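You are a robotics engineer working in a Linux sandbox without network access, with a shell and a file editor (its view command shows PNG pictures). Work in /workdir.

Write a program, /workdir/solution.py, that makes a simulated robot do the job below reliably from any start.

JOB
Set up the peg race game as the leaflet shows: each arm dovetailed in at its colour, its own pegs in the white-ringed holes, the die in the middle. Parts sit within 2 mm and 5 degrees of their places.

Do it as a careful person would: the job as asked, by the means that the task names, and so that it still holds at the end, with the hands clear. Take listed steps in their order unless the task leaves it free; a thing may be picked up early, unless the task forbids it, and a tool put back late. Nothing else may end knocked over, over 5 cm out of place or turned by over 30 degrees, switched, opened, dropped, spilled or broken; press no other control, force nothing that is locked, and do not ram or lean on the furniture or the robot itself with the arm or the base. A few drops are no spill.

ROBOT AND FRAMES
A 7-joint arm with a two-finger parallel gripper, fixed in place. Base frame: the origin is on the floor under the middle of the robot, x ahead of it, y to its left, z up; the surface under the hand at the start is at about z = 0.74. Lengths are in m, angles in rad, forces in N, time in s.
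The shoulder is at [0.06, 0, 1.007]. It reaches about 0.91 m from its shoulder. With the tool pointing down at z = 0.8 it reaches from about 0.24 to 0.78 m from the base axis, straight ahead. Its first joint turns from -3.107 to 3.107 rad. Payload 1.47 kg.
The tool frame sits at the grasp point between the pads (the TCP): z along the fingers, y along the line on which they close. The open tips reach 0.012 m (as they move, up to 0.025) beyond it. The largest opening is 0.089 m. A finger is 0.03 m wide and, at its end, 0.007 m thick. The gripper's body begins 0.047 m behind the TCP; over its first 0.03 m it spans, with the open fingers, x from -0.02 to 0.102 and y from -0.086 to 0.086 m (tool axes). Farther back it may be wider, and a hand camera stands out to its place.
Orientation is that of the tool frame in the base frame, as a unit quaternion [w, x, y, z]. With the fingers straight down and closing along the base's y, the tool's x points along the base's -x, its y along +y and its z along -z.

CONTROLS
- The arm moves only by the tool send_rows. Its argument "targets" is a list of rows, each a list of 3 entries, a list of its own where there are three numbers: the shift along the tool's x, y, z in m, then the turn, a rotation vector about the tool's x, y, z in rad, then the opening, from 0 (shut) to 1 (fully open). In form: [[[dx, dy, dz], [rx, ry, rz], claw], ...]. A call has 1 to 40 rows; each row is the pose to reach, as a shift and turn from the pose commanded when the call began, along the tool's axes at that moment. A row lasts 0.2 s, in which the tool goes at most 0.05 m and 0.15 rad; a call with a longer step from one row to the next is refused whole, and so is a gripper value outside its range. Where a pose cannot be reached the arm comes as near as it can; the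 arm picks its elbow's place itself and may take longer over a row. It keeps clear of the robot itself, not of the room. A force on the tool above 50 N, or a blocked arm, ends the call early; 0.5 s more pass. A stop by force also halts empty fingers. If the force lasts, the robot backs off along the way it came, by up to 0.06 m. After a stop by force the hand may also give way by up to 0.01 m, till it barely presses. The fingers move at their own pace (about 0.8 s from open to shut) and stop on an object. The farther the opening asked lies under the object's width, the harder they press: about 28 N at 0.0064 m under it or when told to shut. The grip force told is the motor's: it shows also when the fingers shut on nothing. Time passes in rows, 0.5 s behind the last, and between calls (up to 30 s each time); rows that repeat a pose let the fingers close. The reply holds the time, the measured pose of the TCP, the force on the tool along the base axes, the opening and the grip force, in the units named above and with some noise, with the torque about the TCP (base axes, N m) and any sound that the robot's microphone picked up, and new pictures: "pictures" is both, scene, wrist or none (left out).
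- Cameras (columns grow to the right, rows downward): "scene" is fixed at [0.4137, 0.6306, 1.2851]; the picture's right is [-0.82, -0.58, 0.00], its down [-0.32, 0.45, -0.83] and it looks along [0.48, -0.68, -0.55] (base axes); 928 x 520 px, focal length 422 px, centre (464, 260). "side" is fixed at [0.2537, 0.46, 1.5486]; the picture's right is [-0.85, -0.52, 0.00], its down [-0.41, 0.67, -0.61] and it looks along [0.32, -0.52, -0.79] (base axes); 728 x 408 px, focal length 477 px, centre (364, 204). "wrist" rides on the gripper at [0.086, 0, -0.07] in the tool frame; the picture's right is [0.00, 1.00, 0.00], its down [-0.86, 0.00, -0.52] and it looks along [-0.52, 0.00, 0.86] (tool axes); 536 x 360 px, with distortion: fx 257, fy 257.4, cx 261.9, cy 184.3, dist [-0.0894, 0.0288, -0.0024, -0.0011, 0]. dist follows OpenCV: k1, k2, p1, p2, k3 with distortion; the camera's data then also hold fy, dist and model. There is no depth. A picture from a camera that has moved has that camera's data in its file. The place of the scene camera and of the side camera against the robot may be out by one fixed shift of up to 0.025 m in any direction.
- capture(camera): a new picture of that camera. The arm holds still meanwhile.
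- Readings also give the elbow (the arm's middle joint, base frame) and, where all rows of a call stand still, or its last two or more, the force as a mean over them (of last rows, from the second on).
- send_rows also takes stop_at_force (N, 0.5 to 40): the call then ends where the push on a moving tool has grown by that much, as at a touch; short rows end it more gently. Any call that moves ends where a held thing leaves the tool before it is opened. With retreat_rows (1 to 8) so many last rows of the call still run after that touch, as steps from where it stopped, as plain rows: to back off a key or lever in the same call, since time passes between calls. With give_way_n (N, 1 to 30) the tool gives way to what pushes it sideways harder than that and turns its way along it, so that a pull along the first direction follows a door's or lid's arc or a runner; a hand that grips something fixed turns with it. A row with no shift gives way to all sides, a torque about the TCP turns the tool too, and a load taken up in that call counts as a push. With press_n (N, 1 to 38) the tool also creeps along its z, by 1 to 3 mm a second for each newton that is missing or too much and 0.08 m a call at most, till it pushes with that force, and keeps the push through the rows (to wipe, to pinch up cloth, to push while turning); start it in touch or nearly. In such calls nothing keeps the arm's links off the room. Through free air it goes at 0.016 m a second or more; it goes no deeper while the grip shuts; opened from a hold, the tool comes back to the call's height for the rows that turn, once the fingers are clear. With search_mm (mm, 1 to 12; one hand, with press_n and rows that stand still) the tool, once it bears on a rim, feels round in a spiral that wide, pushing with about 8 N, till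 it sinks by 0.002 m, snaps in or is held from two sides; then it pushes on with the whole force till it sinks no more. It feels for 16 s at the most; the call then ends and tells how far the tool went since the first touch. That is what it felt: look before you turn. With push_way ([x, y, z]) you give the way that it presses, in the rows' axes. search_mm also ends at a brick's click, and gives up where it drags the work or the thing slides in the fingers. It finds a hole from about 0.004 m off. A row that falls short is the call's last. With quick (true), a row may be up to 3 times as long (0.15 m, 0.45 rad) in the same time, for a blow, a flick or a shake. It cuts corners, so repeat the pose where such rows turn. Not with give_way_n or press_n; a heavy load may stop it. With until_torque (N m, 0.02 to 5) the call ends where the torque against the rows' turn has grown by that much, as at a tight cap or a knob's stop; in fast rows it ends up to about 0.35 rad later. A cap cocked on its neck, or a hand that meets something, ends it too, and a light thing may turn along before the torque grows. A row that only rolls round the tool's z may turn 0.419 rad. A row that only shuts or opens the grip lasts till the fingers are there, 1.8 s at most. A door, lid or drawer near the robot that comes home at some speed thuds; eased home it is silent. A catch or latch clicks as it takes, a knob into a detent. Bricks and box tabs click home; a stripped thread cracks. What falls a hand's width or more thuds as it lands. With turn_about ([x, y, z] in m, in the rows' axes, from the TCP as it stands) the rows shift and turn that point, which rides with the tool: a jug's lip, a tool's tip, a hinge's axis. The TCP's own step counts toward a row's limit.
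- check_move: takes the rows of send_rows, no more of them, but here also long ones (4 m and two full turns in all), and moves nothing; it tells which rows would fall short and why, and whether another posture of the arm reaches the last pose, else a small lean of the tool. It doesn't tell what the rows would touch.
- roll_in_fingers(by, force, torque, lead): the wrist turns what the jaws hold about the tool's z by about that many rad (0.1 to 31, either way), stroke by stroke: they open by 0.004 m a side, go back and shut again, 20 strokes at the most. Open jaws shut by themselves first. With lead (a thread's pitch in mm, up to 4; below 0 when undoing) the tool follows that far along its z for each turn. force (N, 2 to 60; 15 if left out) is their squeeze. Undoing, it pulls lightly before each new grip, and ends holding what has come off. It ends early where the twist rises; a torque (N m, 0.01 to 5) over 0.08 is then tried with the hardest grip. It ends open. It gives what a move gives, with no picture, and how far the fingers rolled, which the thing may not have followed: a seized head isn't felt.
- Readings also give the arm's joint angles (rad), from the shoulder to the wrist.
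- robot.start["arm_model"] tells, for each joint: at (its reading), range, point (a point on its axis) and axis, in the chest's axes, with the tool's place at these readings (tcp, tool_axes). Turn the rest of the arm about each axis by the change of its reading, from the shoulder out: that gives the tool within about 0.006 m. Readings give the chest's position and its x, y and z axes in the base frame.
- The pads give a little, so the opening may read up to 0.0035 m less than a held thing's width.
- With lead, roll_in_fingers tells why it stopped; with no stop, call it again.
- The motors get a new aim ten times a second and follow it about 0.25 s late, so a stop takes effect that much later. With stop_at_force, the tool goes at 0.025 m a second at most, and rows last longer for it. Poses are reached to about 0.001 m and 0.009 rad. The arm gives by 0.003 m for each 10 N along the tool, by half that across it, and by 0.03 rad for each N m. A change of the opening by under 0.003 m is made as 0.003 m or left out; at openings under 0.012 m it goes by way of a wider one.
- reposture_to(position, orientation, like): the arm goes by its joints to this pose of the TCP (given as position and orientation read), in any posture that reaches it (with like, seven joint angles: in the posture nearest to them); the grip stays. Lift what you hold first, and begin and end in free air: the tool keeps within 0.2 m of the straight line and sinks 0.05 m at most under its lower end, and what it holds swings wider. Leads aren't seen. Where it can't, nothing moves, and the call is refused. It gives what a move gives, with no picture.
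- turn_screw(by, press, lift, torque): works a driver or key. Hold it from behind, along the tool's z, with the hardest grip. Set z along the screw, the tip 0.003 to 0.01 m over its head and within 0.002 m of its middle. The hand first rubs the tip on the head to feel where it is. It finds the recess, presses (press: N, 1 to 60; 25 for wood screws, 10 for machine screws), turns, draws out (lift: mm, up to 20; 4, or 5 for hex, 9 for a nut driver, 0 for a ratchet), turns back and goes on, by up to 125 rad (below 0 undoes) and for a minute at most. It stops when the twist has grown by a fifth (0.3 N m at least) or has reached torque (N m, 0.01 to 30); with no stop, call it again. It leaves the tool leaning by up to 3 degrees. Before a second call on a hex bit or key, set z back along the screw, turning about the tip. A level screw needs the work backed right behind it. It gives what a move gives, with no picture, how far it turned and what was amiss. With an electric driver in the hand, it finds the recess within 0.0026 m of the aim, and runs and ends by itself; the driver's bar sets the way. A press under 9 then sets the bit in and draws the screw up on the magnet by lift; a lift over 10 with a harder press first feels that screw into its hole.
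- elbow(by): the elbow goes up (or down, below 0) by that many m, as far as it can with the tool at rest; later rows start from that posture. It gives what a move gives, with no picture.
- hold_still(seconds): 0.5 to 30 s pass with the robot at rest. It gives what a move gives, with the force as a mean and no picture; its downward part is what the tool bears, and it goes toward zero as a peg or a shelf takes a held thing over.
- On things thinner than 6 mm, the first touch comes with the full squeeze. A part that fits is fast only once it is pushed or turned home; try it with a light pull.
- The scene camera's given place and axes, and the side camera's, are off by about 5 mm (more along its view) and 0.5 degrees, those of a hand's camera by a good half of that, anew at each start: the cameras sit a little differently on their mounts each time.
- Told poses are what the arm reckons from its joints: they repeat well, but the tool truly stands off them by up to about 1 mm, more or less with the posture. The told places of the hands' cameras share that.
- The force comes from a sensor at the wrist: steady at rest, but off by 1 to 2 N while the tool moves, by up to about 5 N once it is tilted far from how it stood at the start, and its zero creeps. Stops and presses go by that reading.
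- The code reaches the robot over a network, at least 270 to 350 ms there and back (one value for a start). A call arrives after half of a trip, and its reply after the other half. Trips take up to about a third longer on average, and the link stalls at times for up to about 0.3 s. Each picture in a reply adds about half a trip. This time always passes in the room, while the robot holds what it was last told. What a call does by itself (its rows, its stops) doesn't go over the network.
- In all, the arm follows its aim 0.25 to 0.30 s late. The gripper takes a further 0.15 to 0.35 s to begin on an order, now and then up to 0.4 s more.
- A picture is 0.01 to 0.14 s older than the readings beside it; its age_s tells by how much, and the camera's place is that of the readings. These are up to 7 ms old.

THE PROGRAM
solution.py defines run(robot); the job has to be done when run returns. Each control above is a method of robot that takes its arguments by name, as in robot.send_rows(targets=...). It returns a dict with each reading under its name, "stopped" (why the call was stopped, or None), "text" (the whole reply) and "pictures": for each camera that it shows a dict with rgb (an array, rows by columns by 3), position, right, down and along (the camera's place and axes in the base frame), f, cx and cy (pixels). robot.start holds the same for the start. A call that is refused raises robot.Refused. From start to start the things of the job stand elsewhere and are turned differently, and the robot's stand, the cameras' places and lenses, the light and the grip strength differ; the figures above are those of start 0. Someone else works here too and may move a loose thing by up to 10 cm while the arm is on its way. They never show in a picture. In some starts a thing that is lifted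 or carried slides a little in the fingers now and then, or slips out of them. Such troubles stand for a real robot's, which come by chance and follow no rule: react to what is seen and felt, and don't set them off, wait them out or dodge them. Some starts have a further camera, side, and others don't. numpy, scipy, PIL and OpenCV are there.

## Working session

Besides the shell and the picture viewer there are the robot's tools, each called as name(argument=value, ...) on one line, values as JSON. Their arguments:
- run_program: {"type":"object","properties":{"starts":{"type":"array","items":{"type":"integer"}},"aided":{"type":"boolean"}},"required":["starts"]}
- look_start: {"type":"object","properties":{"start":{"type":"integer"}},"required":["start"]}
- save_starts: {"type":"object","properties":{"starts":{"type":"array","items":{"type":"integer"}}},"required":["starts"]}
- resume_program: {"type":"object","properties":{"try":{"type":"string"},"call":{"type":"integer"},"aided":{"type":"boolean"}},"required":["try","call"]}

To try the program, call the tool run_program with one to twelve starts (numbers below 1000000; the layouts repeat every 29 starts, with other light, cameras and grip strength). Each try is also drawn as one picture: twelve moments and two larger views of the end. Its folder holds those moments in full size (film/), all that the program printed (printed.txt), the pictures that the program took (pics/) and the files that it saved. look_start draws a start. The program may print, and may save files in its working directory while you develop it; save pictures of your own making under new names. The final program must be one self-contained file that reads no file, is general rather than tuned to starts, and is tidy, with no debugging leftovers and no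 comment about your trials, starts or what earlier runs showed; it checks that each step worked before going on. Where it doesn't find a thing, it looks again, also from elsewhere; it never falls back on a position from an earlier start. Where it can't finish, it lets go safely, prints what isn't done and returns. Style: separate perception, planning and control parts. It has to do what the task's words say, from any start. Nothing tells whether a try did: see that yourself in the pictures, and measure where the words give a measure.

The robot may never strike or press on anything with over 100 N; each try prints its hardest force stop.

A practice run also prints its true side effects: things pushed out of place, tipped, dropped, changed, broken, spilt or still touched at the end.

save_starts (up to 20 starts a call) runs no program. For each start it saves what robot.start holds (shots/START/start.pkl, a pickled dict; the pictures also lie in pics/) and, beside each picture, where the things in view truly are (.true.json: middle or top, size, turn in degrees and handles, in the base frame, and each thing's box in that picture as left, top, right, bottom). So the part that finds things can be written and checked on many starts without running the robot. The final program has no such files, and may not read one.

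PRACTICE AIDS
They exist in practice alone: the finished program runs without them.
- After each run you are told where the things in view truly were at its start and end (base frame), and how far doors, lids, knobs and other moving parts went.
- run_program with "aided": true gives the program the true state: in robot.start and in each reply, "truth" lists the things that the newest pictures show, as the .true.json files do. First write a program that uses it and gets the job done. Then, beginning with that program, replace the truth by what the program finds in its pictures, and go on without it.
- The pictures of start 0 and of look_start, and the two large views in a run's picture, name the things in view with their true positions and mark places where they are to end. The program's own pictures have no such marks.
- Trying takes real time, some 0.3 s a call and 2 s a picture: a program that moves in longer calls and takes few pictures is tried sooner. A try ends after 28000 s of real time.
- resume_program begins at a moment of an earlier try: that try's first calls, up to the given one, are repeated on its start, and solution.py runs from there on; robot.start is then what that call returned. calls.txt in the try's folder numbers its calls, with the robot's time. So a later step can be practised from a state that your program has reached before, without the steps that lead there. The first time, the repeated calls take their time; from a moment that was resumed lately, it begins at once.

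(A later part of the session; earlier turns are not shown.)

```bash
cd /workdir && cat src/40_plan.py src/50_control.py
```

```text
# =============================================================================
# Planning
# =============================================================================

SHOULDER = np.array([0.06, 0.0, 1.007])
UPPER_ARM, FOREARM, FOREARM_KINK = 0.2977, 0.351, 0.2225
WRIST_OFFSET, FLANGE_BEHIND = 0.076, 0.247
CRUISE = TABLE + 0.058              # for the lowest point of the hand and of what it carries
RELEASE = 0.007                     # how much the fingers open to let go
CROWN = {"arm": (0.004, 0, 0), "peg": (0, 0, PEG_LENGTH), "die": (0, 0, 0)}
WIDTH = {"hub": HUB_HALF - SOCKET_NECK, "arm": 2 * ARM_HALF, "peg": 0.0146, "die": 2 * DIE_HALF}


def flange_of(stance):
    return stance.p - FLANGE_BEHIND * stance.R[:, 2]


def posture(stance):
    """With the elbow up: the span from shoulder to wrist, the wrist's bend down or aside, and its roll."""
    along, flange = stance.R[:, 2], flange_of(stance)
    offset, bend = toward(heading(flange - SHOULDER)), 1.0
    for _ in range(3):
        line = flange - WRIST_OFFSET * offset - SHOULDER
        reach, out = np.linalg.norm(line), toward(heading(line))
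        sag = np.arccos(np.clip((reach ** 2 + FOREARM ** 2 - UPPER_ARM ** 2) / (2 * reach * FOREARM), -1, 1))
        pitch = np.arcsin(line[2] / reach) - sag - FOREARM_KINK
        forearm = out * np.cos(pitch) + UP * np.sin(pitch)
        offset = unit(forearm - along * (forearm @ along))
        if bend > 0:
            bend = along @ (out * np.sin(pitch) - UP * np.cos(pitch)) + 0.45 * abs(along @ np.cross(UP, out))
    roll = np.arctan2(offset @ stance.R[:, 1], offset @ stance.R[:, 0])
    return reach, bend, stance.winding + wrap(roll - stance.winding)


def strain(stance):
    """How awkward a stance is for the arm: 0 when at ease, infinite when out of reach.

    A wrist that is stretched straight tends to flip over and then runs into its stops.
    """
    reach, bend, roll = posture(stance)
    if not 0.15 < reach < 0.646 or abs(roll) > 2.75 or bend < 0.1:
        return np.inf
    return (25 * max(0.0, reach - 0.57) + 15 * max(0.0, 0.25 - reach) + 5 * max(0.0, 0.35 - bend)
            + 0.1 * abs(roll) + 1.5 * max(0.0, abs(roll) - 2.0))


def eased(make, lean):
    """The stance made for this lean, or for as much of it as leaves the wrist well bent."""
    stances = [make(share * lean) for share in span(1, 0, 0.1)]
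    return next((stance for stance in stances if posture(stance)[1] > 0.2), stances[-1])


def surface(boxes, step):
    parts = []
    for low, high in boxes:
        points = grid(*(span(a, b, step) for a, b in zip(low, high)))
        parts.append(points[(np.isclose(points, low) | np.isclose(points, high)).any(1)])
    return np.vstack(parts)


@lru_cache
def hand_points(opening):
    return surface(finger_boxes(opening), 0.006), surface(body_boxes(opening), 0.014)


class Room:
    """Tells whether the hand fits in among the things."""

    def __init__(self, scene, without=()):
        heights = scene.heights(without)
        self.snug, self.roomy = cv2.dilate(heights, disc(1)), cv2.dilate(heights, disc(3))

    def fits(self, stance, opening, roomy=False):
        fingers, body = (stance.frame(points) for points in hand_points(round(opening, 3)))
        return bool((fingers[:, 2] > (self.roomy if roomy else self.snug)[cells(fingers)] + 0.001).all()
                    and (body[:, 2] > self.roomy[cells(body)] + (0.012 if roomy else 0.005)).all())

    def burden(self, stance, opening):
        """The strain of a stance, and more where it is a close fit."""
        cost = strain(stance)
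        if cost < np.inf and not self.fits(stance, opening, roomy=True):
            cost += 1.2 if self.fits(stance, opening) else np.inf
        return cost


def lowest(stance, opening, carried=()):
    points = np.vstack([*hand_points(round(opening, 3)), *carried])
    return stance.p[2] + (points @ stance.R[2]).min()


def cruising(stance, opening, carried=()):
    return stance.raised(max(0.0, CRUISE - lowest(stance, opening, carried)))


def arc(start, goal):
    """Stances on a way round the robot's base."""
    (r0, r1), (a0, a1) = zip(*[(np.hypot(*s.p[:2]), heading(s.p)) for s in (start, goal)])
    count = max(abs(a1 - a0) / 0.3, abs(r1 - r0) / 0.12, abs(goal.lean - start.lean) / 0.3,
                abs(goal.winding - start.winding) / 0.6, 1)
    stances = []
    for share in span(0, 1, 1 / count)[1:-1]:
        s = start.blend(goal, share)
        p = toward(a0 + share * (a1 - a0)) * (r0 + share * (r1 - r0)) + s.p[2] * UP
        stances.append(eased(partial(Stance, p, s.side), s.lean))
    return stances + [goal]


def route(room, start, goal, opening, carried=()):
    """Up, across and down to the goal, drawing in where the leaflet is in the way. None if there is no way."""
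    def drawn_in(stance):
        return stance.shifted(-toward(heading(stance.p)) * max(0.0, np.hypot(*stance.p[:2]) - 0.58))

    first, last = cruising(start, opening, carried), cruising(goal, opening, carried)
    for stops in ((last,), (drawn_in(last), last), (drawn_in(first), last), (drawn_in(first), drawn_in(last), last)):
        way = [first]
        for stop in stops:
            way += [cruising(stance, opening, carried) for stance in arc(way[-1], stop)]
        between = (a.blend(b, share) for a, b in zip(way, way[1:])
                   for share in span(0, 1, 0.025 / (0.025 + np.linalg.norm(b.p - a.p) + 0.1 * abs(b.side - a.side))))
        if all(room.fits(stance, opening) for stance in between):
            return way + [goal]
    return None


def facing(point, side, lean, carried=(), nearest=0.14):
    """A stance that shows a point in the clear half of the picture, from as near as is safe."""
    def make(lean):
        for distance in span(nearest, 0.3, 0.01):
            stance = stance_with(point, CAMERA_AT + distance * np.array([-0.2, 0.0, 0.98]), side, lean)
            if lowest(stance, 0.03, carried) >= CRUISE - 0.008:
                break
        return stance

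    return eased(make, float(np.clip(lean, -0.1, 0.9)))


@lru_cache
def pad_point(width, lean, rise):
    """In the tool frame, the middle of the level line across a pad at a height over its lowest corner."""
    pad = grid(span(-FINGER_HALF, FINGER_HALF, 0.0005), (0,), finger_tip(width) - span(0, 0.035, 0.0005))
    height = pad @ Stance(UP, 0.0, lean).R[2]
    return pad[np.abs(height - height.min() - rise) < 0.00026].mean(0)


@dataclass(eq=False)
class Grasp:
    """A way to hold a thing: the tool's pose in the thing's own frame, and how far the fingers open."""
    tool: Frame
    opening: float
    cost: float

    def stance(self, pose, side=None):
        return Stance.near(pose @ self.tool, side)


def grasps(thing):
    """All ways of holding a thing, with what speaks against each."""
    width, pose = WIDTH[thing.kind], thing.pose
    # Rows: point of the thing, its height over the fingers' lowest corner, side, lean, cost.
    if thing.kind == "hub":
        ways = [(socket(colour)((0.001, sign * (HUB_HALF + SOCKET_NECK) / 2, -0.007)), 0.007,
                 (pose @ socket(colour)).yaw + flip, 0.0, 0.0)
                for colour in COLOURS for sign in (1, -1) for flip in (0, np.pi)]
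    elif thing.kind == "arm":
        ways = [((x, 0, -0.007), 0.008, pose.yaw + flip, lean, 3 * abs(lean) + 25 * abs(x - 0.034))
                for lean in (0.0, 0.25, -0.25, 0.5) for x in (0.034, 0.02, 0.047, 0.06, 0.072) for flip in (0, np.pi)]
    elif thing.kind == "die":
        ways = [((0, 0, -0.003), 0.0055, pose.yaw + k * np.pi / 2, lean, 2 * lean)
                for lean in (0.0, 0.3, 0.55, 0.75) for k in range(4)]
    elif not thing.lying:
        ways = [((0, 0, 0.029), 0.013, heading(pose.p) + winding, lean, 2 * lean)
                for lean in (0.0, 0.15, 0.3, 0.55, 0.75, 0.95) for winding in span(-2.4, 2.4, 0.3)]
    else:
        ways = [((0, 0, along), 0.0055, heading(pose.R[:, 2]) + flip + skew, lean,
                 0.5 * abs(lean) + 4 * abs(skew) + 300 * abs(along - 0.023))
                for lean in (-0.5, -0.42, -0.34, 0.0, 0.3, 0.55, 0.8, 0.95, 1.12, 1.22) for flip in (0, np.pi)
                for along in (0.023, 0.019, 0.027, 0.016) for skew in (0.0, 0.5, -0.5) if not skew or 0 <= lean < 1]
    found = []
    for point, rise, side, lean, cost in ways:
        tool = pose.inverse @ stance_with(pose(point), pad_point(width, lean, rise), side, lean).frame
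        skewed = thing.lying and abs(tool.R[2, 1]) > 0.2
        found += [Grasp(tool, width + room + 0.012 * skewed, cost + extra) for room, extra in ((0.013, 0), (0.007, 1))]
    return found


@dataclass(eq=False)
class Move:
    """One thing taken from where it is to a goal."""
    thing: Thing
    grasp: Grasp
    goal: Frame


def spins(pose):
    """A peg may stand at any turn about its own axis."""
    return [pose @ Frame(R=turn_z(angle)) for angle in np.arange(16) * np.pi / 8]


def placings(scene, room, kind, tool, goals):
    """Costs of the goals to which a thing can be brought, given the tool's pose in its frame; the best first."""
    rated = []
    for goal in goals:
        stance = Stance.near(goal @ tool)
        if -0.6 < stance.lean < 1.3 and abs((goal @ tool).R[2, 1]) < 0.1:
            overhang = max(0.0, 0.06 - scene.inside[cells(goal.p - 0.07 * toward(stance.side))])
            rated.append((room.burden(stance, WIDTH[kind] + RELEASE) + 25 * overhang, goal))
    return sorted((pair for pair in rated if pair[0] < np.inf), key=lambda pair: pair[0])


def moves(scene, thing, goals):
    """The moves that are within reach and free of knocks, the best first."""
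    room = Room(scene, without=[thing])
    takes = [(grasp.cost + room.burden(grasp.stance(thing.pose), grasp.opening), grasp) for grasp in grasps(thing)]
    options = []
    for cost, grasp in sorted((take for take in takes if take[0] < np.inf), key=lambda take: take[0]):
        options += [(cost + more, Move(thing, grasp, goal))
                    for more, goal in placings(scene, room, thing.kind, grasp.tool, goals)[:2]]
        if len(options) >= 40:
            break
    return [move for _, move in sorted(options, key=lambda option: option[0])]


def pressing(scene, thing):
    """The easiest stance in which one shut finger's end rests on a part's top. None if there is no room."""
    room, point = Room(scene, without=[thing]), thing.pose(CROWN[thing.kind])
    stances = [stance_with(point, (0, 0.0035, finger_tip(0.0)), heading(point) + winding, 0.0)
               for winding in span(-2.4, 2.4, 0.3)]
    return min((stance for stance in stances if room.fits(stance.raised(0.002), 0.0)), key=strain, default=None)


def arm_area(colour):
    """Points under an arm in its place, and under the fingers that put it there, in the hub's frame."""
    body = grid(span(0.004, ARM_LENGTH, 0.012), span(-ARM_HALF, ARM_HALF, 0.013))
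    fingers = grid((0.014, 0.03, 0.046), (-0.041, 0.041))
    return socket(colour)(body), socket(colour)(fingers)


def site_ratings(scene, places, yaws):
    """How well the game could be built with the hub at each place and yaw: below 0 where it can't."""
    game = [thing for thing in scene.things if thing.home or thing is scene.hub]
    free = scene.clearance(without=game)
    hub = grid(span(-HUB_HALF, HUB_HALF, 0.015), span(-HUB_HALF, HUB_HALF, 0.015))
    bodies, fingers = (np.vstack(parts) for parts in zip(*map(arm_area, COLOURS)))
    c, s = np.cos(yaws)[:, None], np.sin(yaws)[:, None]

    def placed(points):
        x, y = points[:, 0], points[:, 1]
        return places[:, None, :2] + np.stack([c * x - s * y, s * x + c * y], -1)

    solid = placed(np.vstack([hub, bodies]))
    clearance = np.minimum(free[cells(solid)].min(1), free[cells(placed(fingers))].min(1) + 0.004)
    edge = scene.inside[cells(solid)].min(1)
    radius = np.linalg.norm(solid - SHOULDER[:2], axis=-1)
    possible = (clearance > 0.01) & (edge > 0.012) & (radius.min(1) > 0.19) & (radius.max(1) < 0.68)
    rating = (np.minimum(clearance, 0.06) + 0.7 * np.minimum(edge, 0.06) + 0.6 * np.minimum(radius.min(1), 0.28)
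              - 0.3 * np.maximum(radius.max(1), 0.52) - 0.02 * np.abs(np.arctan2(places[:, 1], places[:, 0]) - scene.bearing))
    return np.where(possible, 1 + rating, -1)


def best_site(scene):
    polar = grid(span(0.3, 0.66, 0.012), scene.bearing + span(-1.1, 1.1, 0.03), np.arange(9) * np.pi / 18)
    places = np.c_[polar[:, 0] * np.cos(polar[:, 1]), polar[:, 0] * np.sin(polar[:, 1]), 0 * polar[:, 0] + TOP]
    ratings = site_ratings(scene, places, polar[:, 2])
    best = ratings.argmax()
    return Frame.flat(*places[best], polar[best, 2]) if ratings[best] > 0 else None


def free_spots(scene, thing):
    """Points of the bare table, in easy reach and clear of the game, at which to put a thing down."""
    free = np.minimum(scene.clearance(without=[thing]), scene.inside - 0.04)
    if scene.hub and thing is not scene.hub:
        free = np.minimum(free, np.linalg.norm((map_points() - scene.hub.middle)[..., :2], axis=-1) - 0.14)
    radius = np.linalg.norm(map_points()[..., :2], axis=-1)
    rating = (np.minimum(free, 0.11) - 0.3 * np.abs(radius - 0.5)
              - 0.06 * np.linalg.norm(map_points() - thing.middle, axis=-1))
    rating[(free < (0.065 if thing.kind in ("hub", "arm") else 0.03)) | (radius < 0.3) | (radius > 0.68)] = -np.inf
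    spots = []
    while len(spots) < 3 and rating.max() > -np.inf:
        spots.append(map_points()[np.unravel_index(rating.argmax(), MAP_SHAPE)])
        rating[np.linalg.norm(map_points() - spots[-1], axis=-1) < 0.07] = -np.inf
    return spots


def table_poses(scene, thing, lying=False):
    """Poses for a thing on free spots."""
    spots = free_spots(scene, thing)
    if lying:
        return [lying_peg(spot, heading(spot) + angle) for spot in spots for angle in (1.3, -1.3, 0.9, -0.9, 1.8, -1.8)]
    if thing.kind == "peg":
        return [pose for spot in spots for pose in spins(Frame(spot))]
    foot = thing.pose.local(thing.middle) * (1, 1, 0) + UP * HULLS[thing.kind][:, 2].min()
    return [Frame.flat(*spot, yaw) @ Frame(-foot) for spot in spots for yaw in np.arange(8) * np.pi / 4]


# =============================================================================
# Control
# =============================================================================

class Hand:
    """Moves the tool between stances and works the fingers.

    Rows count from the commanded pose, which the robot does not tell, so aim keeps track of it.
    """

    def __init__(self, robot):
        self.robot = robot
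        self.reply = robot.start
        self.claw = min(1.0, robot.start["opening"] / FULL_OPEN)
        self.aim = self.measured
        self.stance = Stance.near(self.aim, heading(self.aim.p) - self.joints[6])

    @property
    def measured(self):
        w, x, y, z = self.reply["orientation"]
        return Frame(self.reply["position"], Rotation.from_quat([x, y, z, w]).as_matrix())

    @property
    def joints(self):
        return np.array(self.reply["joint angles"], float)

    @property
    def opening(self):
        return self.reply["opening"]

    @property
    def tangled(self):
        """The upper arm has twisted round, or the wrist has flipped over."""
        return abs(self.joints[2]) > 1.3 or abs(self.joints[4]) > 2.0 or self.joints[5] < 0

    def _rows(self, path):
        return [[self.aim.local(stance.p).tolist(),
                 Rotation.from_matrix(self.aim.R.T @ stance.R).as_rotvec().tolist(), float(self.claw)]
                for stance in path]

    def _send(self, path, **options):
        self.reply = self.robot.send_rows(targets=self._rows(path), **options)
        measured = self.measured
        off, turned = path[-1].frame.gap(measured)
        arrived = not self.reply["stopped"] and off < 0.006 and turned < 0.04
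        if arrived:
            drift = 0.25 * (measured.p - path[-1].p) * ("stop_at_force" not in options)
            self.stance, self.aim = path[-1], path[-1].shifted(drift).frame
            return True
        way = [a.blend(b, share) for a, b in zip([self.stance] + path, path) for share in span(0, 1, 0.05)]
        self.stance = min(way, key=lambda stance: np.dot(stance.frame.gap(measured), (1, 0.1)))
        self.aim = self.stance.frame
        off, turned = self.aim.gap(measured)
        if off > 0.003 or turned > 0.03:
            self.stance, self.aim = Stance.near(measured, self.stance.side), measured
        return False

    def lift_elbow(self):
        """On its way round the base the arm lets its elbow drift to one side; this brings it back up."""
        across = np.cross(UP, toward(heading(flange_of(self.stance) - SHOULDER)))
        if abs((np.array(self.reply["elbow"]) - SHOULDER) @ across) > 0.07:
            with suppress(self.robot.Refused):
                before = self.measured
                self.reply = self.robot.elbow(by=0.3)
                trace("elbow", self.joints, (self.measured.p - before.p) * 1000, self.reply["t"])

    def move(self, *goals, speed=0.2, touch=None, look=False):
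        """Goes through the stances on straight lines. Tells whether it got there."""
        path, last = [], self.stance
        for goal in goals:
            rows = max(np.linalg.norm(goal.p - last.p) / (0.2 * speed),
                       np.hypot(goal.side - last.side, goal.lean - last.lean) / 0.135, 1)
            path += [last.blend(goal, share) for share in span(0, 1, 1 / rows)[1:]]
            last = goal
        path += [last] * (2 if look else 0)
        options = {"stop_at_force": touch} if touch else {}
        while path:
            swing = [abs(heading(stance.p) - heading(self.aim.p)) for stance in path[:40]]
            count = next((k for k, stance in enumerate(path[1:40], 1)
                          if self.aim.gap(stance.frame)[1] > 2.4 or swing[k] > 0.8), 40)
            part, path = path[:count], path[count:]
            if max(swing) > 0.15:
                self.lift_elbow()
            if not self._send(part, **options, **({"pictures": "wrist"} if look and not path else {})):
                return False
        return True

    def settle(self, stance, point):
        """Comes down to a stance, and again with a corrected aim till a point of the tool is truly there.

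        The joints move in small steps, so each arrival is off by a different fraction of a millimetre.
        """
        aim = stance
        for _ in range(5):
            if not self.move(aim.raised(0.004), aim, speed=0.04):
                return False
            miss = (self.measured(point) - stance.frame(point)) * (1, 1, 0)
            if np.linalg.norm(miss) < 0.0005:
                break
            aim = aim.shifted(-0.4 * miss)
        return True

    def reaches(self, path):
        """Asks the robot whether it could go along a path from where it is."""
        stride = -(-len(path) // 38)
        try:
            answer = self.robot.check_move(targets=self._rows(path[::-stride][::-1]))
        except self.robot.Refused:
            return True
        return "fall short" not in answer["text"]

    def set_opening(self, opening):
        """The next move takes the fingers to this opening on its way."""
        self.claw = float(np.clip(opening / FULL_OPEN, 0, 1))

    def grip(self, opening):
        self.set_opening(opening)
        self._send([self.stance])
        return self.opening

    def unwind(self, stance):
        """Goes to a stance by the joints, with the elbow up and the wrist straight."""
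        x, y, z, w = Rotation.from_matrix(stance.R).as_quat().tolist()
        like = [heading(stance.p), -0.4, 0.0, 2.5, 0.0, 0.8, -stance.winding]
        try:
            self.reply = self.robot.reposture_to(position=stance.p.tolist(), orientation=[w, x, y, z], like=like)
        except self.robot.Refused:
            return self.move(*arc(self.stance, stance))
        self.stance, self.aim = stance, stance.frame
        if self.aim.gap(self.measured)[0] > 0.004:
            self.stance, self.aim = Stance.near(self.measured, stance.side), self.measured
        return not self.reply["stopped"]
```

```bash
cd /workdir && cat src/30_find.py src/35_scene.py src/37_close.py
```

```text
# =============================================================================
# Perception: finding the parts in a set of pictures
# =============================================================================

PAINTS = tuple(LABEL.values())
ANY = (OTHER, BARE, WOOD, BROWN, WHITE, DARK) + PAINTS


def other_than(*labels):
    return tuple(label for label in ANY if label not in labels)


def border(xs, ys, step, z=0.0):
    return outline([(xs[0], ys[0], z), (xs[1], ys[0], z), (xs[1], ys[1], z), (xs[0], ys[1], z)], step)


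def pattern(kind, colour=None):
    """Groups of model points, each with the labels that they should show and its weight."""
    if kind == "arm":
        paint = LABEL[colour]
        body = np.vstack([grid((0.004, 0.024, 0.044, 0.064), (-0.022, -0.008, 0.008, 0.022)),
                          grid((0.084,), (-0.003, 0.003))])
        rings = np.vstack([circle(0.0066, 6, HOLES[k]) for k in RINGED])
        return [(body, (paint,), 3), (grid((-0.005, -0.011), (-0.008, 0, 0.008)), (WOOD, OTHER, BARE), 1),
                (rings, (WHITE, OTHER), 1),
                (border((-0.006, ARM_LENGTH + 0.007), (-0.033, 0.033), 0.016), other_than(paint), 2)]
    if kind == "hub":
        mark = np.array([[0.016, 0, 0], [0.024, 0.007, 0], [0.024, -0.007, 0], [0.022, 0, 0]])
        lobe = np.array([[0.024, 0.024, 0], [0.040, 0.040, 0], [0.040, 0.022, 0], [0.022, 0.040, 0]])
        return ([(mark @ socket(c).R.T, (LABEL[c],), 1) for c in COLOURS]
                + [(np.vstack([lobe @ socket(c).R.T for c in COLOURS]), (BROWN, DARK, OTHER), 2)])
    if kind == "block":
        x, y = BLOCK_HALF
        return [(border((0.003 - x, x - 0.003), (0.003 - y, y - 0.003), 0.012), (WOOD, LABEL["yellow"]), 2),
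                (grid(np.linspace(-0.036, 0.036, 3), (-0.008, 0.008)), (WOOD, LABEL["yellow"]), 1),
                (BLOCK_HOLES, other_than(WOOD, BARE), 1.5),
                (border((-x - 0.004, x + 0.004), (-y - 0.004, y + 0.004), 0.012), other_than(WOOD), 1.5)]
    across = np.linspace(-LEAFLET_HALF + 0.008, LEAFLET_HALF - 0.008, 11)
    slope = np.array([LEAFLET_LEAN / LEAFLET_HEIGHT, 0, 1])
    face = np.vstack([grid((0,), across) + h * slope for h in (0.006, 0.03, 0.08)])
    edges = np.vstack([grid((0,), across[[0, -1]]) + h * slope for h in (0.006, 0.02, 0.04, 0.07, 0.1)])
    beside = grid((0.0, 0.02), [s * (LEAFLET_HALF + d) for s in (-1, 1) for d in (0.008, 0.03)])
    return [(face, (WHITE,) + PAINTS, 2), (edges, (WHITE, OTHER), 1),
            (grid((-0.005, -0.025), across), (BARE, WOOD), 2), (beside, (BARE, WOOD), 1)]


def likeness(groups, places, yaws, views):
    """How well the pictures show the pattern at each of the places and yaws, from 0 to 1."""
    c, s = np.cos(yaws)[:, None], np.sin(yaws)[:, None]
    total = 0
    for points, labels, weight in groups:
        x, y, z = points.T
        placed = places[:, None] + np.stack([c * x - s * y, s * x + c * y, 0 * c + z], -1)
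        found = np.concatenate([view.labels_at(placed) for view in views], 1)
        total += weight * np.isin(found, labels).sum(1) / np.maximum((found != HIDDEN).sum(1), 0.7 * len(points))
    return total / sum(weight for _, _, weight in groups)


def search(kind, colour, guesses, step, turn_step, views):
    """The likeliest of the guesses (rows of x, y, z, yaw), bettered on ever finer grids."""
    groups = pattern(kind, colour)
    for _ in range(4):
        scores = likeness(groups, guesses[:, :3], guesses[:, 3], views)
        best = guesses[scores.argmax()]
        step, turn_step = step / 2, turn_step / 2
        around = grid(*[(0, -1, 1, -2, 2)] * 3) * (step, step, turn_step)
        guesses = best + np.insert(around, 2, 0, 1)
    return Thing(kind, Frame.flat(*best), colour, float(scores.max()))


def seeing(views, point):
    """The views that have a point near and in sight."""
    return [view for view in views if np.linalg.norm(view.pose.p - point) < 0.62
            and view.sees(point + grid((-0.02, 0, 0.02), (-0.02, 0, 0.02))) > 0.3]


def patches(views, labels, least, most, z):
    """Middles of the patches with these labels whose area, laid at a height, is within bounds."""
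    spots = []
    for view in views:
        mask = cv2.morphologyEx(np.isin(view.labels, labels).astype(np.uint8), cv2.MORPH_CLOSE, disc(1))
        for area, pixel, _ in blobs(mask, 20):
            spot = view.on_plane(pixel, z)
            if least < area / view.scale(spot) ** 2 < most and view.sees(spot) and np.hypot(*spot[:2]) < 1.0:
                spots.append(spot)
    return spots


def distinct(items, place, apart):
    """Drops each item that lies near an earlier one."""
    kept = []
    for item in items:
        if all(np.linalg.norm((place(item) - place(other))[:2]) > apart for other in kept):
            kept.append(item)
    return kept


def find_flat(kind, colour, spots, views):
    """Hubs, arms or blocks about the spots, the likeliest first."""
    found = []
    for spot in distinct(spots, lambda p: p, 0.012):
        near = seeing(views, spot)
        if near:
            guesses = np.insert(grid(span(-0.016, 0.016, 0.008), span(-0.016, 0.016, 0.008),
                                     np.arange(28) * np.pi / 14), 2, 0, 1) + (*spot, 0)
            if kind == "arm":
                guesses[:, :2] -= ARM_LENGTH / 2 * np.c_[np.cos(guesses[:, 3]), np.sin(guesses[:, 3])]
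            found.append(search(kind, colour, guesses, 0.008, np.pi / 14, near))
    found = sorted((thing for thing in found if thing.score > 0.68), key=lambda thing: -thing.score)
    return distinct(found, lambda thing: thing.middle, 0.04)


def find_fitting(kind, colour, spots, views):
    """The likeliest hub or arm whose edges bear it out."""
    for thing in find_flat(kind, colour, spots, views):
        fits = [fit(thing, [view], FLAT, (0.0035, 0.0035, 0.002, 0.0015)) for view in seeing(views, thing.middle)]
        best = max(fits, key=lambda result: result.count * result.share ** 2, default=None)
        if best and best.count >= 50 and best.share > 0.75:
            return replace(thing, pose=level(replace(thing, pose=best.pose), best.matches[0].view, views))
    return None


def level(thing, view, views):
    """Pose of a hub or arm in all the views: flat on the table unless it clearly rests on something."""
    near = seeing(views, thing.middle)
    flat = fit(thing, near, FLAT)
    if flat.share < 0.7 and len(near) > 1 and view.camera.calibrated:
        ray = view.pose.p - thing.middle
        lifted = [replace(thing, pose=thing.pose.moved(np.r_[ray * rise / ray[2], 0, 0, 0]))
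                  for rise in (0.003, 0.007, 0.011, 0.015, 0.019)]
        free = max((fit(guess, near, FREE, (0.0035, 0.0035, 0.002, 0.001)) for guess in lifted),
                   key=lambda result: result.count)
        if free.count > 1.4 * flat.count and free.pose(HULLS[thing.kind])[:, 2].max() > TOP + 0.005:
            return free.pose
    return flat.pose if flat.share > 0.5 else thing.pose


def find_hub(views):
    marks = [patches(views, (paint,), 1e-4, 8e-4, TOP) for paint in PAINTS]
    spots = [(a + b) / 2 for first, second in ((0, 2), (1, 3)) for a in marks[first] for b in marks[second]
             if 0.03 < np.linalg.norm(a - b) < 0.055]
    return find_fitting("hub", None, spots, views)


def find_arm(colour, views):
    return find_fitting("arm", colour, patches(views, (LABEL[colour],), 0.002, 0.009, TOP), views)


def find_blocks(views):
    return find_flat("block", None, patches(views, (WOOD,), 0.003, 0.013, TOP), views)


def find_leaflet(views):
    bearings = [heading(view.pose.p) for view in views]
    polar = grid(span(0.64, 0.92, 0.028), span(min(bearings), max(bearings), 0.05), span(-0.48, 0.48, 0.12))
    radius, bearing, skew = polar.T
    guesses = np.c_[radius * np.cos(bearing), radius * np.sin(bearing), 0 * radius + TABLE, bearing + skew]
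    far = [view for view in views if np.hypot(*view.pose.p[:2]) > 0.53]
    leaflet = search("leaflet", None, guesses, 0.034, 0.12, far) if far else None
    return leaflet if leaflet and leaflet.score > 0.7 else None


def overlap(view, thing, points, labels, ignored):
    """Intersection over union of a small body's outline with the pixels of its labels about it."""
    pixels = view.project(thing.pose(points))
    pad = 0.006 * view.scale(thing.middle)
    low = np.maximum(np.floor(pixels.min(0) - pad), 0).astype(int)
    high = np.minimum(np.ceil(pixels.max(0) + pad) + 1, (view.width, view.height)).astype(int)
    if (high - low).min() < 3:
        return 0, 0
    window = np.s_[low[1]:high[1], low[0]:high[0]]
    body = np.zeros((high - low)[::-1], np.uint8)
    cv2.fillConvexPoly(body, cv2.convexHull(np.round((pixels - low) * 16).astype(np.int32)), 1, shift=4)
    usable = cv2.dilate(body, disc(int(pad))).astype(bool) & ~ignored[window]
    body, shown = body.astype(bool) & usable, np.isin(view.labels[window], labels) & usable
    return int((body & shown).sum()), int((body | shown).sum())


class Spotter:
    """Finds pegs and the die, given the flat things that they may stand on or be seen against."""

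    def __init__(self, views, flats, known=()):
        self.views, self.flats, self.known = views, flats, known
        self.masks = {}

    def ignored(self, view, colour):
        """Pixels that would show this colour (None: white) with no small part there."""
        if (view, colour) not in self.masks:
            hulls = [thing.hull for thing in self.known]
            for flat in self.flats:
                if flat.kind == "arm" and colour is None:
                    hulls += [flat.pose(circle(RING_RADIUS, 8, HOLES[k])) for k in RINGED]
                elif flat.kind == "arm" and flat.colour == colour:
                    hulls.append(flat.pose(HULLS["arm"][:8]))
                elif flat.kind == "hub" and colour:
                    mark = np.array([[r, s * MARK_FLARE * r, 0] for r in (MARK_NEAR, MARK_FAR) for s in (-1, 1)])
                    hulls.append(flat.pose(mark @ socket(colour).R.T))
            self.masks[view, colour] = view.hidden | view.cover(hulls, 2)
        return self.masks[view, colour]

    def floor(self, point):
        """The flat thing under a point, if any."""
        for flat in self.flats:
            q, hull = flat.pose.local(point)[:2], HULLS[flat.kind][:, :2]
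            if (q > hull.min(0)).all() and (q < hull.max(0)).all():
                return flat
        return None

    def score(self, thing):
        """Mean overlap in the views that show enough of the part; a lone view counts for less."""
        points = HEAD_POINTS[::2] if thing.kind == "peg" else HULLS["die"]
        labels = (LABEL[thing.colour],) if thing.kind == "peg" else (WHITE,)
        shares = []
        for view in self.views:
            if np.linalg.norm(view.pose.p - thing.middle) < 0.62 and view.sees(thing.hull) > 0.6:
                both, either = overlap(view, thing, points, labels, self.ignored(view, thing.colour))
                if either > 0.6e-4 * view.scale(thing.middle) ** 2:
                    shares.append(both / either)
        return sum(shares) / (len(shares) + 0.2 * (len(self.views) > 1) + 1e-9)

    def sightings(self, colour, least, most):
        """Views and pixels of the patches of a colour that have about a part's size."""
        for view in self.views:
            mask = (view.labels == LABEL.get(colour, WHITE)) & ~self.ignored(view, colour)
            for area, pixel, _ in blobs(cv2.morphologyEx(mask.astype(np.uint8), cv2.MORPH_CLOSE, disc(1)), 15):
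                spot = view.on_plane(pixel, TABLE + 0.02)
                if least < area / view.scale(spot) ** 2 < most and np.hypot(*spot[:2]) < 1.0:
                    yield view, pixel

    def refine(self, thing, freedoms, reaches=(0.004, 0.003, 0.002, 0.001)):
        result = fit(thing, seeing(self.views, thing.middle), freedoms, reaches)
        fitted = replace(thing, pose=result.pose)
        fitted.score, thing.score = self.score(fitted), self.score(thing)
        return fitted if fitted.score > thing.score - 0.08 else thing

    def stem_shown(self, peg):
        """A lying peg's stem is lighter than the shade on either side of it."""
        points = peg.pose(grid((0,), (-0.006, 0, 0.006), (0.003, 0.005, 0.007, 0.009))).reshape(3, -1, 3)
        ridges = []
        for view in self.views:
            if view.sees(points) == 1:
                left, middle, right = view.read(view.light, view.project(points), 0).mean(1)
                ridges.append(middle - (left + right + max(left, right)) / 3)
        return np.mean(ridges) if ridges else 0.0

    def peg_at(self, view, pixel, colour):
        """The likeliest way for a peg to stand or lie that puts its head on a pixel."""
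        head = view.on_plane(pixel, TABLE + HEAD_MIDDLE[2])
        under = self.floor(head)
        if under:
            head = view.on_plane(pixel, TOP - STEM_LENGTH + HEAD_MIDDLE[2])
        standing = self.refine(Thing("peg", Frame(head - HEAD_MIDDLE), colour), SLIDE)
        lying = []
        for floor in (TABLE, TOP)[:1 + bool(under)]:
            head = view.on_plane(pixel, floor + HEAD_RADIUS)
            lying += [Thing("peg", lying_peg(head, k * np.pi / 4, floor), colour) for k in range(4)]
        best = max(lying, key=self.score)
        if self.score(best) < standing.score - 0.3:
            return standing
        direction, floor = heading(best.pose.R[:, 2]), best.middle[2] - HEAD_RADIUS + 0.0002
        ways = [self.refine(Thing("peg", lying_peg(best.middle, direction + k * np.pi, floor), colour), FLAT)
                for k in (0, 1)]
        best = max(ways, key=lambda peg: peg.score + self.stem_shown(peg))
        return best if best.score > standing.score + 0.15 * (floor > TOP - 0.001) else standing

    def pegs(self, colour):
        found = []
        for view, pixel in self.sightings(colour, 0.7e-4, 9e-4):
            if not any(peg.score > 0.7 and np.linalg.norm(view.project(peg.middle) - pixel)
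                       < 0.006 * view.scale(peg.middle) for peg in found):
                found.append(self.peg_at(view, pixel, colour))
        found = sorted((peg for peg in found if peg.score > 0.5), key=lambda peg: -peg.score)
        return distinct(found, lambda peg: peg.middle, 0.013)

    def die(self):
        found = []
        for view, pixel in self.sightings(None, 1.5e-4, 12e-4):
            floor = TOP if self.floor(view.on_plane(pixel, TOP + DIE_HALF)) else TABLE
            x, y, _ = view.on_plane(pixel, floor + DIE_HALF)
            guesses = [Thing("die", Frame.flat(x, y, floor + 2 * DIE_HALF, k * np.pi / 8)) for k in range(4)]
            best = max(guesses, key=self.score)
            if self.score(best) > 0.3:
                found.append(self.refine(best, FLAT))
        best = max(found, key=lambda die: die.score, default=None)
        return best if best and best.score > 0.5 else None


# =============================================================================
# Perception: the whole table
# =============================================================================

CELL = 0.0025
MAP_ORIGIN, MAP_SHAPE = np.array([-0.35, -1.05]), (560, 840)
CLUTTER_HEIGHT = 0.05               # taken for whatever is neither bare table nor a known thing


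def cells(points):
    index = np.clip(np.round((points[..., :2] - MAP_ORIGIN) / CELL).astype(int), 0, np.array(MAP_SHAPE) - 1)
    return index[..., 0], index[..., 1]


@lru_cache
def map_points():
    xs, ys = (MAP_ORIGIN[k] + CELL * np.arange(MAP_SHAPE[k]) for k in (0, 1))
    return grid(xs, ys, (TABLE,)).reshape(*MAP_SHAPE, 3)


def footprint(hull, margin=0.0):
    mask = np.zeros(MAP_SHAPE, np.uint8)
    corners = np.round((hull[:, 1::-1] - MAP_ORIGIN[::-1]) / CELL * 16).astype(np.int32)
    cv2.fillConvexPoly(mask, cv2.convexHull(corners), 1, shift=4)
    return (cv2.dilate(mask, disc(round(margin / CELL))) if margin else mask).astype(bool)


def distance_from(mask):
    return cv2.distanceTransform((~mask).astype(np.uint8), cv2.DIST_L2, 5) * CELL


def opened(mask, radius):
    return cv2.morphologyEx(mask.astype(np.uint8), cv2.MORPH_OPEN, disc(radius)).astype(bool)


def seen_bare(views):
    """Where some picture shows bare table, and where one shows what may be the table in shade."""
    bare, shaded = np.zeros((2, *MAP_SHAPE), bool)
    for view in views:
        (x0, x1), (y0, y1) = cells(view.pose.p + np.array([[-0.5] * 3, [0.5] * 3]))
        labels = view.labels_at(map_points()[x0:x1, y0:y1])
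        bare[x0:x1, y0:y1] |= np.isin(labels, (BARE, WOOD))
        shaded[x0:x1, y0:y1] |= labels == OTHER
    return opened(bare, 1), shaded


def peg_in_hole(arm, index, views):
    """The peg of an arm's colour that stands in one of its ringed holes, at the height at which it shows."""
    hole = arm.pose(circle(0.0015, 6, HOLES[index]))
    near = [view for view in views if np.linalg.norm(view.pose.p - hole[0]) < 0.5 and view.sees(hole) == 1]
    found = np.concatenate([view.labels_at(hole) for view in near] or [[HIDDEN]])
    ring = np.concatenate([view.labels_at(arm.pose(circle(0.0066, 16, HOLES[index]))) for view in near] or [[HIDDEN]])
    if np.mean(found == LABEL[arm.colour]) + np.mean(ring == LABEL[arm.colour]) < 0.75:
        return None
    return Thing("peg", arm.pose @ ringed_place(index), arm.colour, 1.0, True)


class Scene:
    """The things on the table, and the table's bare and cluttered parts, from one round of pictures."""

    def __init__(self, views, leaflet=None):
        for view in views:
            view.screen_by(None)
        self.leaflet = find_leaflet(views) or leaflet
        for view in views:
            view.screen_by(self.leaflet)
        self.hub = find_hub(views)
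        self.arms = {colour: arm for colour in COLOURS if (arm := find_arm(colour, views))}
        self.blocks = [block for block in find_blocks(views) if block.score > 0.75
                       and not (self.leaflet and self.leaflet.pose.local(block.middle)[0] > 0.12)]
        self.pegs = [peg for arm in self.arms.values() for index in RINGED
                     if (peg := peg_in_hole(arm, index, views))]
        spotter = Spotter(views, self.flats, list(self.pegs))
        for colour in COLOURS:
            self.pegs += spotter.pegs(colour)[:2 - sum(peg.colour == colour for peg in self.pegs)]
        self.die = die_in_pocket(self.hub, views) or spotter.die()
        for arm in self.arms.values():
            arm.home = self.is_home(arm)
        if self.leaflet:
            self._fit_leaflet()
        self._map(views)

    def _fit_leaflet(self):
        """The shade at its foot makes the leaflet look nearer than it is; a part that lies against it shows that."""
        points = self.leaflet.pose.local(np.vstack([np.zeros((1, 3))] + [thing.hull for thing in self.things]))
        depths = points[np.abs(points[:, 1]) < LEAFLET_HALF - 0.01] @ (1, 0, -LEAFLET_LEAN / LEAFLET_HEIGHT)
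        self.leaflet.pose = self.leaflet.pose @ Frame((depths[depths < 0.015].max(initial=0.0), 0, 0))

    def _map(self, views):
        bare, shaded = seen_bare(views)
        within_reach = np.hypot(*map_points()[..., :2].transpose(2, 0, 1)) < 1.05
        _, _, largest = max(blobs(bare & within_reach, 1), key=lambda blob: blob[0], default=(0, 0, within_reach))
        self.table = footprint(map_points()[largest][::7])
        self.inside = distance_from(~self.table)
        doubtful = ~bare & (self.inside > 0.01)
        for thing in self.things + [self.leaflet] * bool(self.leaflet):
            doubtful &= ~footprint(thing.hull, 0.015)
        self.doubtful = opened(doubtful, 2)
        self.fixed_heights = np.where(opened(doubtful & ~shaded, 2), TABLE + CLUTTER_HEIGHT, TABLE).astype(np.float32)
        if self.leaflet:
            behind = self.leaflet.pose.local(map_points())[..., 0]
            face = TABLE + np.clip(behind / LEAFLET_LEAN, 0, 1) * LEAFLET_HEIGHT
            self.fixed_heights = np.where(footprint(self.leaflet.hull, 0.005), face, self.fixed_heights)
            self.fixed_heights = np.where(behind > WALL_BEHIND, 2.0, self.fixed_heights).astype(np.float32)

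    @property
    def flats(self):
        return [self.hub] * bool(self.hub) + list(self.arms.values()) + self.blocks

    @property
    def things(self):
        return self.flats + self.pegs + [self.die] * bool(self.die)

    @property
    def bearing(self):
        """Heading of the middle of the job."""
        return heading(sum((thing.middle for thing in self.things), np.zeros(3)))

    def heights(self, without=()):
        """Map of how high things stand."""
        heights = self.fixed_heights.copy()
        for thing in self.things:
            if thing not in without:
                hull = thing.hull
                for part in ((hull[:8], hull[8:]) if thing.kind == "arm" else (hull,)):
                    mask = footprint(part)
                    heights[mask] = np.maximum(heights[mask], part[:, 2].max())
        return heights

    def clearance(self, without=()):
        """Map of how far the nearest thing is."""
        return distance_from(self.doubtful | (self.heights(without) > TABLE + 0.001))

    def receiver(self, thing):
        """The part that a thing goes into."""
        return self.arms.get(thing.colour) if thing.kind == "peg" else self.hub

    def places(self, thing):
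        """The poses in the game that are open to a thing."""
        receiver = self.receiver(thing)
        if receiver is None:
            return []
        if thing.kind == "arm":
            return [receiver.pose @ socket(thing.colour)]
        if thing.kind == "die":
            return [receiver.pose @ Frame.flat(0, 0, 2 * DIE_HALF - POCKET_DEPTH, k * np.pi / 2) for k in range(4)]
        holes = [receiver.pose @ ringed_place(index) for index in RINGED]
        return [hole for hole in holes
                if all(peg is thing or np.linalg.norm((peg.pose.p - hole.p)[:2]) > 0.006 for peg in self.pegs)]

    def place_of(self, thing):
        """A name for the place in the game that a part is in."""
        return thing.name, thing.kind == "peg" and bool(self.receiver(thing).pose.local(thing.pose.p)[1] > 0)

    def is_home(self, arm):
        return any(off < 0.0025 and turned < 0.06 for off, turned in map(arm.pose.gap, self.places(arm)))

    def update(self, thing, pose):
        """Takes a new pose for a thing; what is joined to it goes along."""
        joined = [other for other in self.things if other.home or other is self.hub]
        change = pose @ thing.pose.inverse
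        for other in (joined if thing in joined else [thing]):
            other.pose = change @ other.pose

    def missing(self):
        names = ["hub"] * (self.hub is None) + [f"{c} arm" for c in COLOURS if c not in self.arms]
        names += [f"{c} peg" for c in COLOURS for _ in range(2 - sum(peg.colour == c for peg in self.pegs))]
        return names + ["die"] * (self.die is None)

    def loose(self, kind):
        return [thing for thing in self.things if thing.kind == kind and not thing.home]

    def undone(self):
        return ([f"{name} not found" for name in self.missing()]
                + [f"{thing.name} not in its place" for kind in ("arm", "peg", "die") for thing in self.loose(kind)])

    def strangers(self, view, about):
        """Tells whether a picture shows something near a point that the scene does not account for."""
        heights = cv2.dilate(self.heights(), disc(3))
        rows, columns = np.nonzero(np.isin(view.labels, PAINTS + (WHITE,))[::3, ::3])
        if not len(rows):
            return False
        pixels = 3.0 * np.c_[columns, rows]
        ground = view.on_plane(pixels, TABLE)
        odd = (np.linalg.norm(ground - about, axis=1) < 0.12) & (self.inside[cells(ground)] > 0.015)
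        for z in span(TABLE + 0.002, TABLE + 0.05, 0.008):
            odd &= heights[cells(view.pose.p + (ground - view.pose.p) * (view.pose.p[2] - z) / (view.pose.p[2] - TABLE))] < z
        return 9 * odd.sum() / view.scale(about) ** 2 > 1.2e-4


def die_in_pocket(hub, views):
    if hub is None:
        return None
    die = Thing("die", hub.pose @ Frame((0, 0, 2 * DIE_HALF - POCKET_DEPTH)), home=True)
    die.score = Spotter(views, [hub]).score(die)
    return die if die.score > 0.6 else None


# =============================================================================
# Perception: close looks
# =============================================================================

def refind(thing, view, scene):
    """A thing as a close picture shows it, if it is within a centimetre or so of where it was."""
    if thing.kind in ("hub", "arm"):
        if thing.pose.tilt > 0.02 or thing.pose.p[2] > TOP + 0.002:
            result = fit(thing, [view], FREE, (0.0035, 0.003, 0.002, 0.001))
        else:
            steps = span(-0.012, 0.012, 0.004)
            guesses = np.insert(grid(steps, steps, span(-0.16, 0.16, 0.08)), 2, 0, 1) + (*thing.pose.p, thing.pose.yaw)
            coarse = search(thing.kind, thing.colour, guesses, 0.004, 0.08, [view])
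            if coarse.score < 0.65:
                return None
            result = max((fit(guess, [view], FLAT) for guess in (thing, coarse)), key=lambda result: result.count)
        good = result.count >= 45 and result.share > 0.7
        return replace(thing, pose=result.pose, score=result.share) if good else None
    others = [other for other in scene.pegs if other.home and other is not thing]
    spotter = Spotter([view], scene.flats, others)
    if thing.kind == "die":
        guesses = [replace(thing, pose=thing.pose.moved(np.r_[x, y, 0, 0, 0, yaw]))
                   for x, y, yaw in grid((0, -0.003, 0.003), (0, -0.003, 0.003), (0, -0.2, 0.2))]
        found = spotter.refine(max(guesses, key=spotter.score), FLAT, (0.003, 0.002, 0.001, 0.0007))
    elif thing.lying:
        found = min((peg for peg in spotter.pegs(thing.colour) if peg.lying), default=None,
                    key=lambda peg: np.linalg.norm(peg.middle - thing.middle))
        if found and found.pose.R[:, 2] @ thing.pose.R[:, 2] < 0.7:
            return None
    else:
        guesses = [replace(thing, pose=thing.pose.moved(np.r_[shift, 0, 0, 0]))
                   for shift in grid((0, -0.004, 0.004), (0, -0.004, 0.004))]
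        found = spotter.refine(max(guesses, key=spotter.score), SLIDE, (0.003, 0.002, 0.001, 0.0007))
    return found if found and found.score > 0.6 and np.linalg.norm(found.middle - thing.middle) < 0.015 else None


def nearest_peg(peg, views, scene):
    """The nearest peg of its colour, standing or lying, that close pictures show and that is not a known other."""
    others = [other for other in scene.pegs if other is not peg]
    found = [seen for seen in Spotter(views, scene.flats, [other for other in others if other.home]).pegs(peg.colour)
             if seen.score > 0.62 and np.linalg.norm(seen.middle - peg.middle) < 0.12
             and all(np.linalg.norm((seen.middle - other.middle)[:2]) > 0.012 for other in others)]
    return min(found, key=lambda seen: np.linalg.norm(seen.middle - peg.middle), default=None)


def seated(thing, views, scene):
    """A part at its place in the game, marked as home if it is all the way in. None if it is not there."""
    if thing.kind == "arm":
        result = fit(thing, views, FREE, (0.0035, 0.003, 0.002, 0.001))
        if result.count < 45 or result.share < 0.6:
            return None
        found = replace(thing, pose=result.pose, score=result.share)
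        if np.abs(found.hull[:8:2, 2] - TOP).max() < 0.0025:
            found.pose = fit(found, views, FLAT, (0.002, 0.001)).pose
            found.pose = fit(replace(found, pose=Frame.flat(*found.pose.p[:2], TOP, found.pose.yaw)), views, FLAT).pose
        found.home = scene.is_home(found)
        return found
    if thing.kind == "die":
        return die_in_pocket(scene.hub, views)
    arm = scene.receiver(thing)
    index = min(RINGED, key=lambda k: np.linalg.norm(arm.pose(HOLES[k]) - thing.pose.p))
    return peg_in_hole(arm, index, views)


@dataclass(eq=False)
class Held(Thing):
    """A thing in the fingers. Its pose is in the tool frame."""
    origin: Thing = None

    @classmethod
    def of(cls, thing, tool):
        """Shutting fingers centre a thing between them and lay its sides along the pads."""
        pose = tool.inverse @ thing.pose
        pivot = pose(np.array([0, 0, 0.027]) if thing.kind == "peg" else thing.pose.local(tool.p) * (1, 0, 1)
                     if thing.kind == "arm" else np.zeros(3))
        if thing.kind == "peg":
            axis = pose.R[:, 2]
            twist = np.cross(axis, unit(axis * (1, 0, 1)))
        else:
            normal = pose.R[:, np.abs(pose.R[1]).argmax()]
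            twist = np.cross(normal * np.sign(normal[1]), (0, 1, 0))
        centred = pivot * (1, thing.kind == "hub", 1)
        return cls(thing.kind, Frame(centred, turn(twist)) @ Frame(-pivot) @ pose, thing.colour, origin=thing)

    def refit(self, view):
        """Follows an arm's slide between the pads, and leaves the held thing out of the picture."""
        if self.kind == "arm":
            poses = (view.tool @ self.pose.moved(np.r_[0, 0, slide, 0, 0, 0]) for slide in (0.0, 0.005, 0.009))
            result = max((fit(Thing("arm", pose, self.colour), [view], FREE, (0.0035, 0.003, 0.002, 0.001, 0.0007))
                          for pose in poses), key=lambda result: result.count)
            trace("held", self.name, (view.tool.inverse @ result.pose).p * 1000 - self.pose.p * 1000, np.degrees(result.pose.gap(view.tool @ self.pose)[1]), result.count, result.share)
            if result.count >= 40 and result.share > 0.7:
                self.pose = view.tool.inverse @ result.pose
        slack = 0.001 if self.kind == "arm" else 0.008
        view.hide(view.tool(np.vstack([self.hull + shift for shift in grid((-slack, slack), (0,), (0, slack))])))
```

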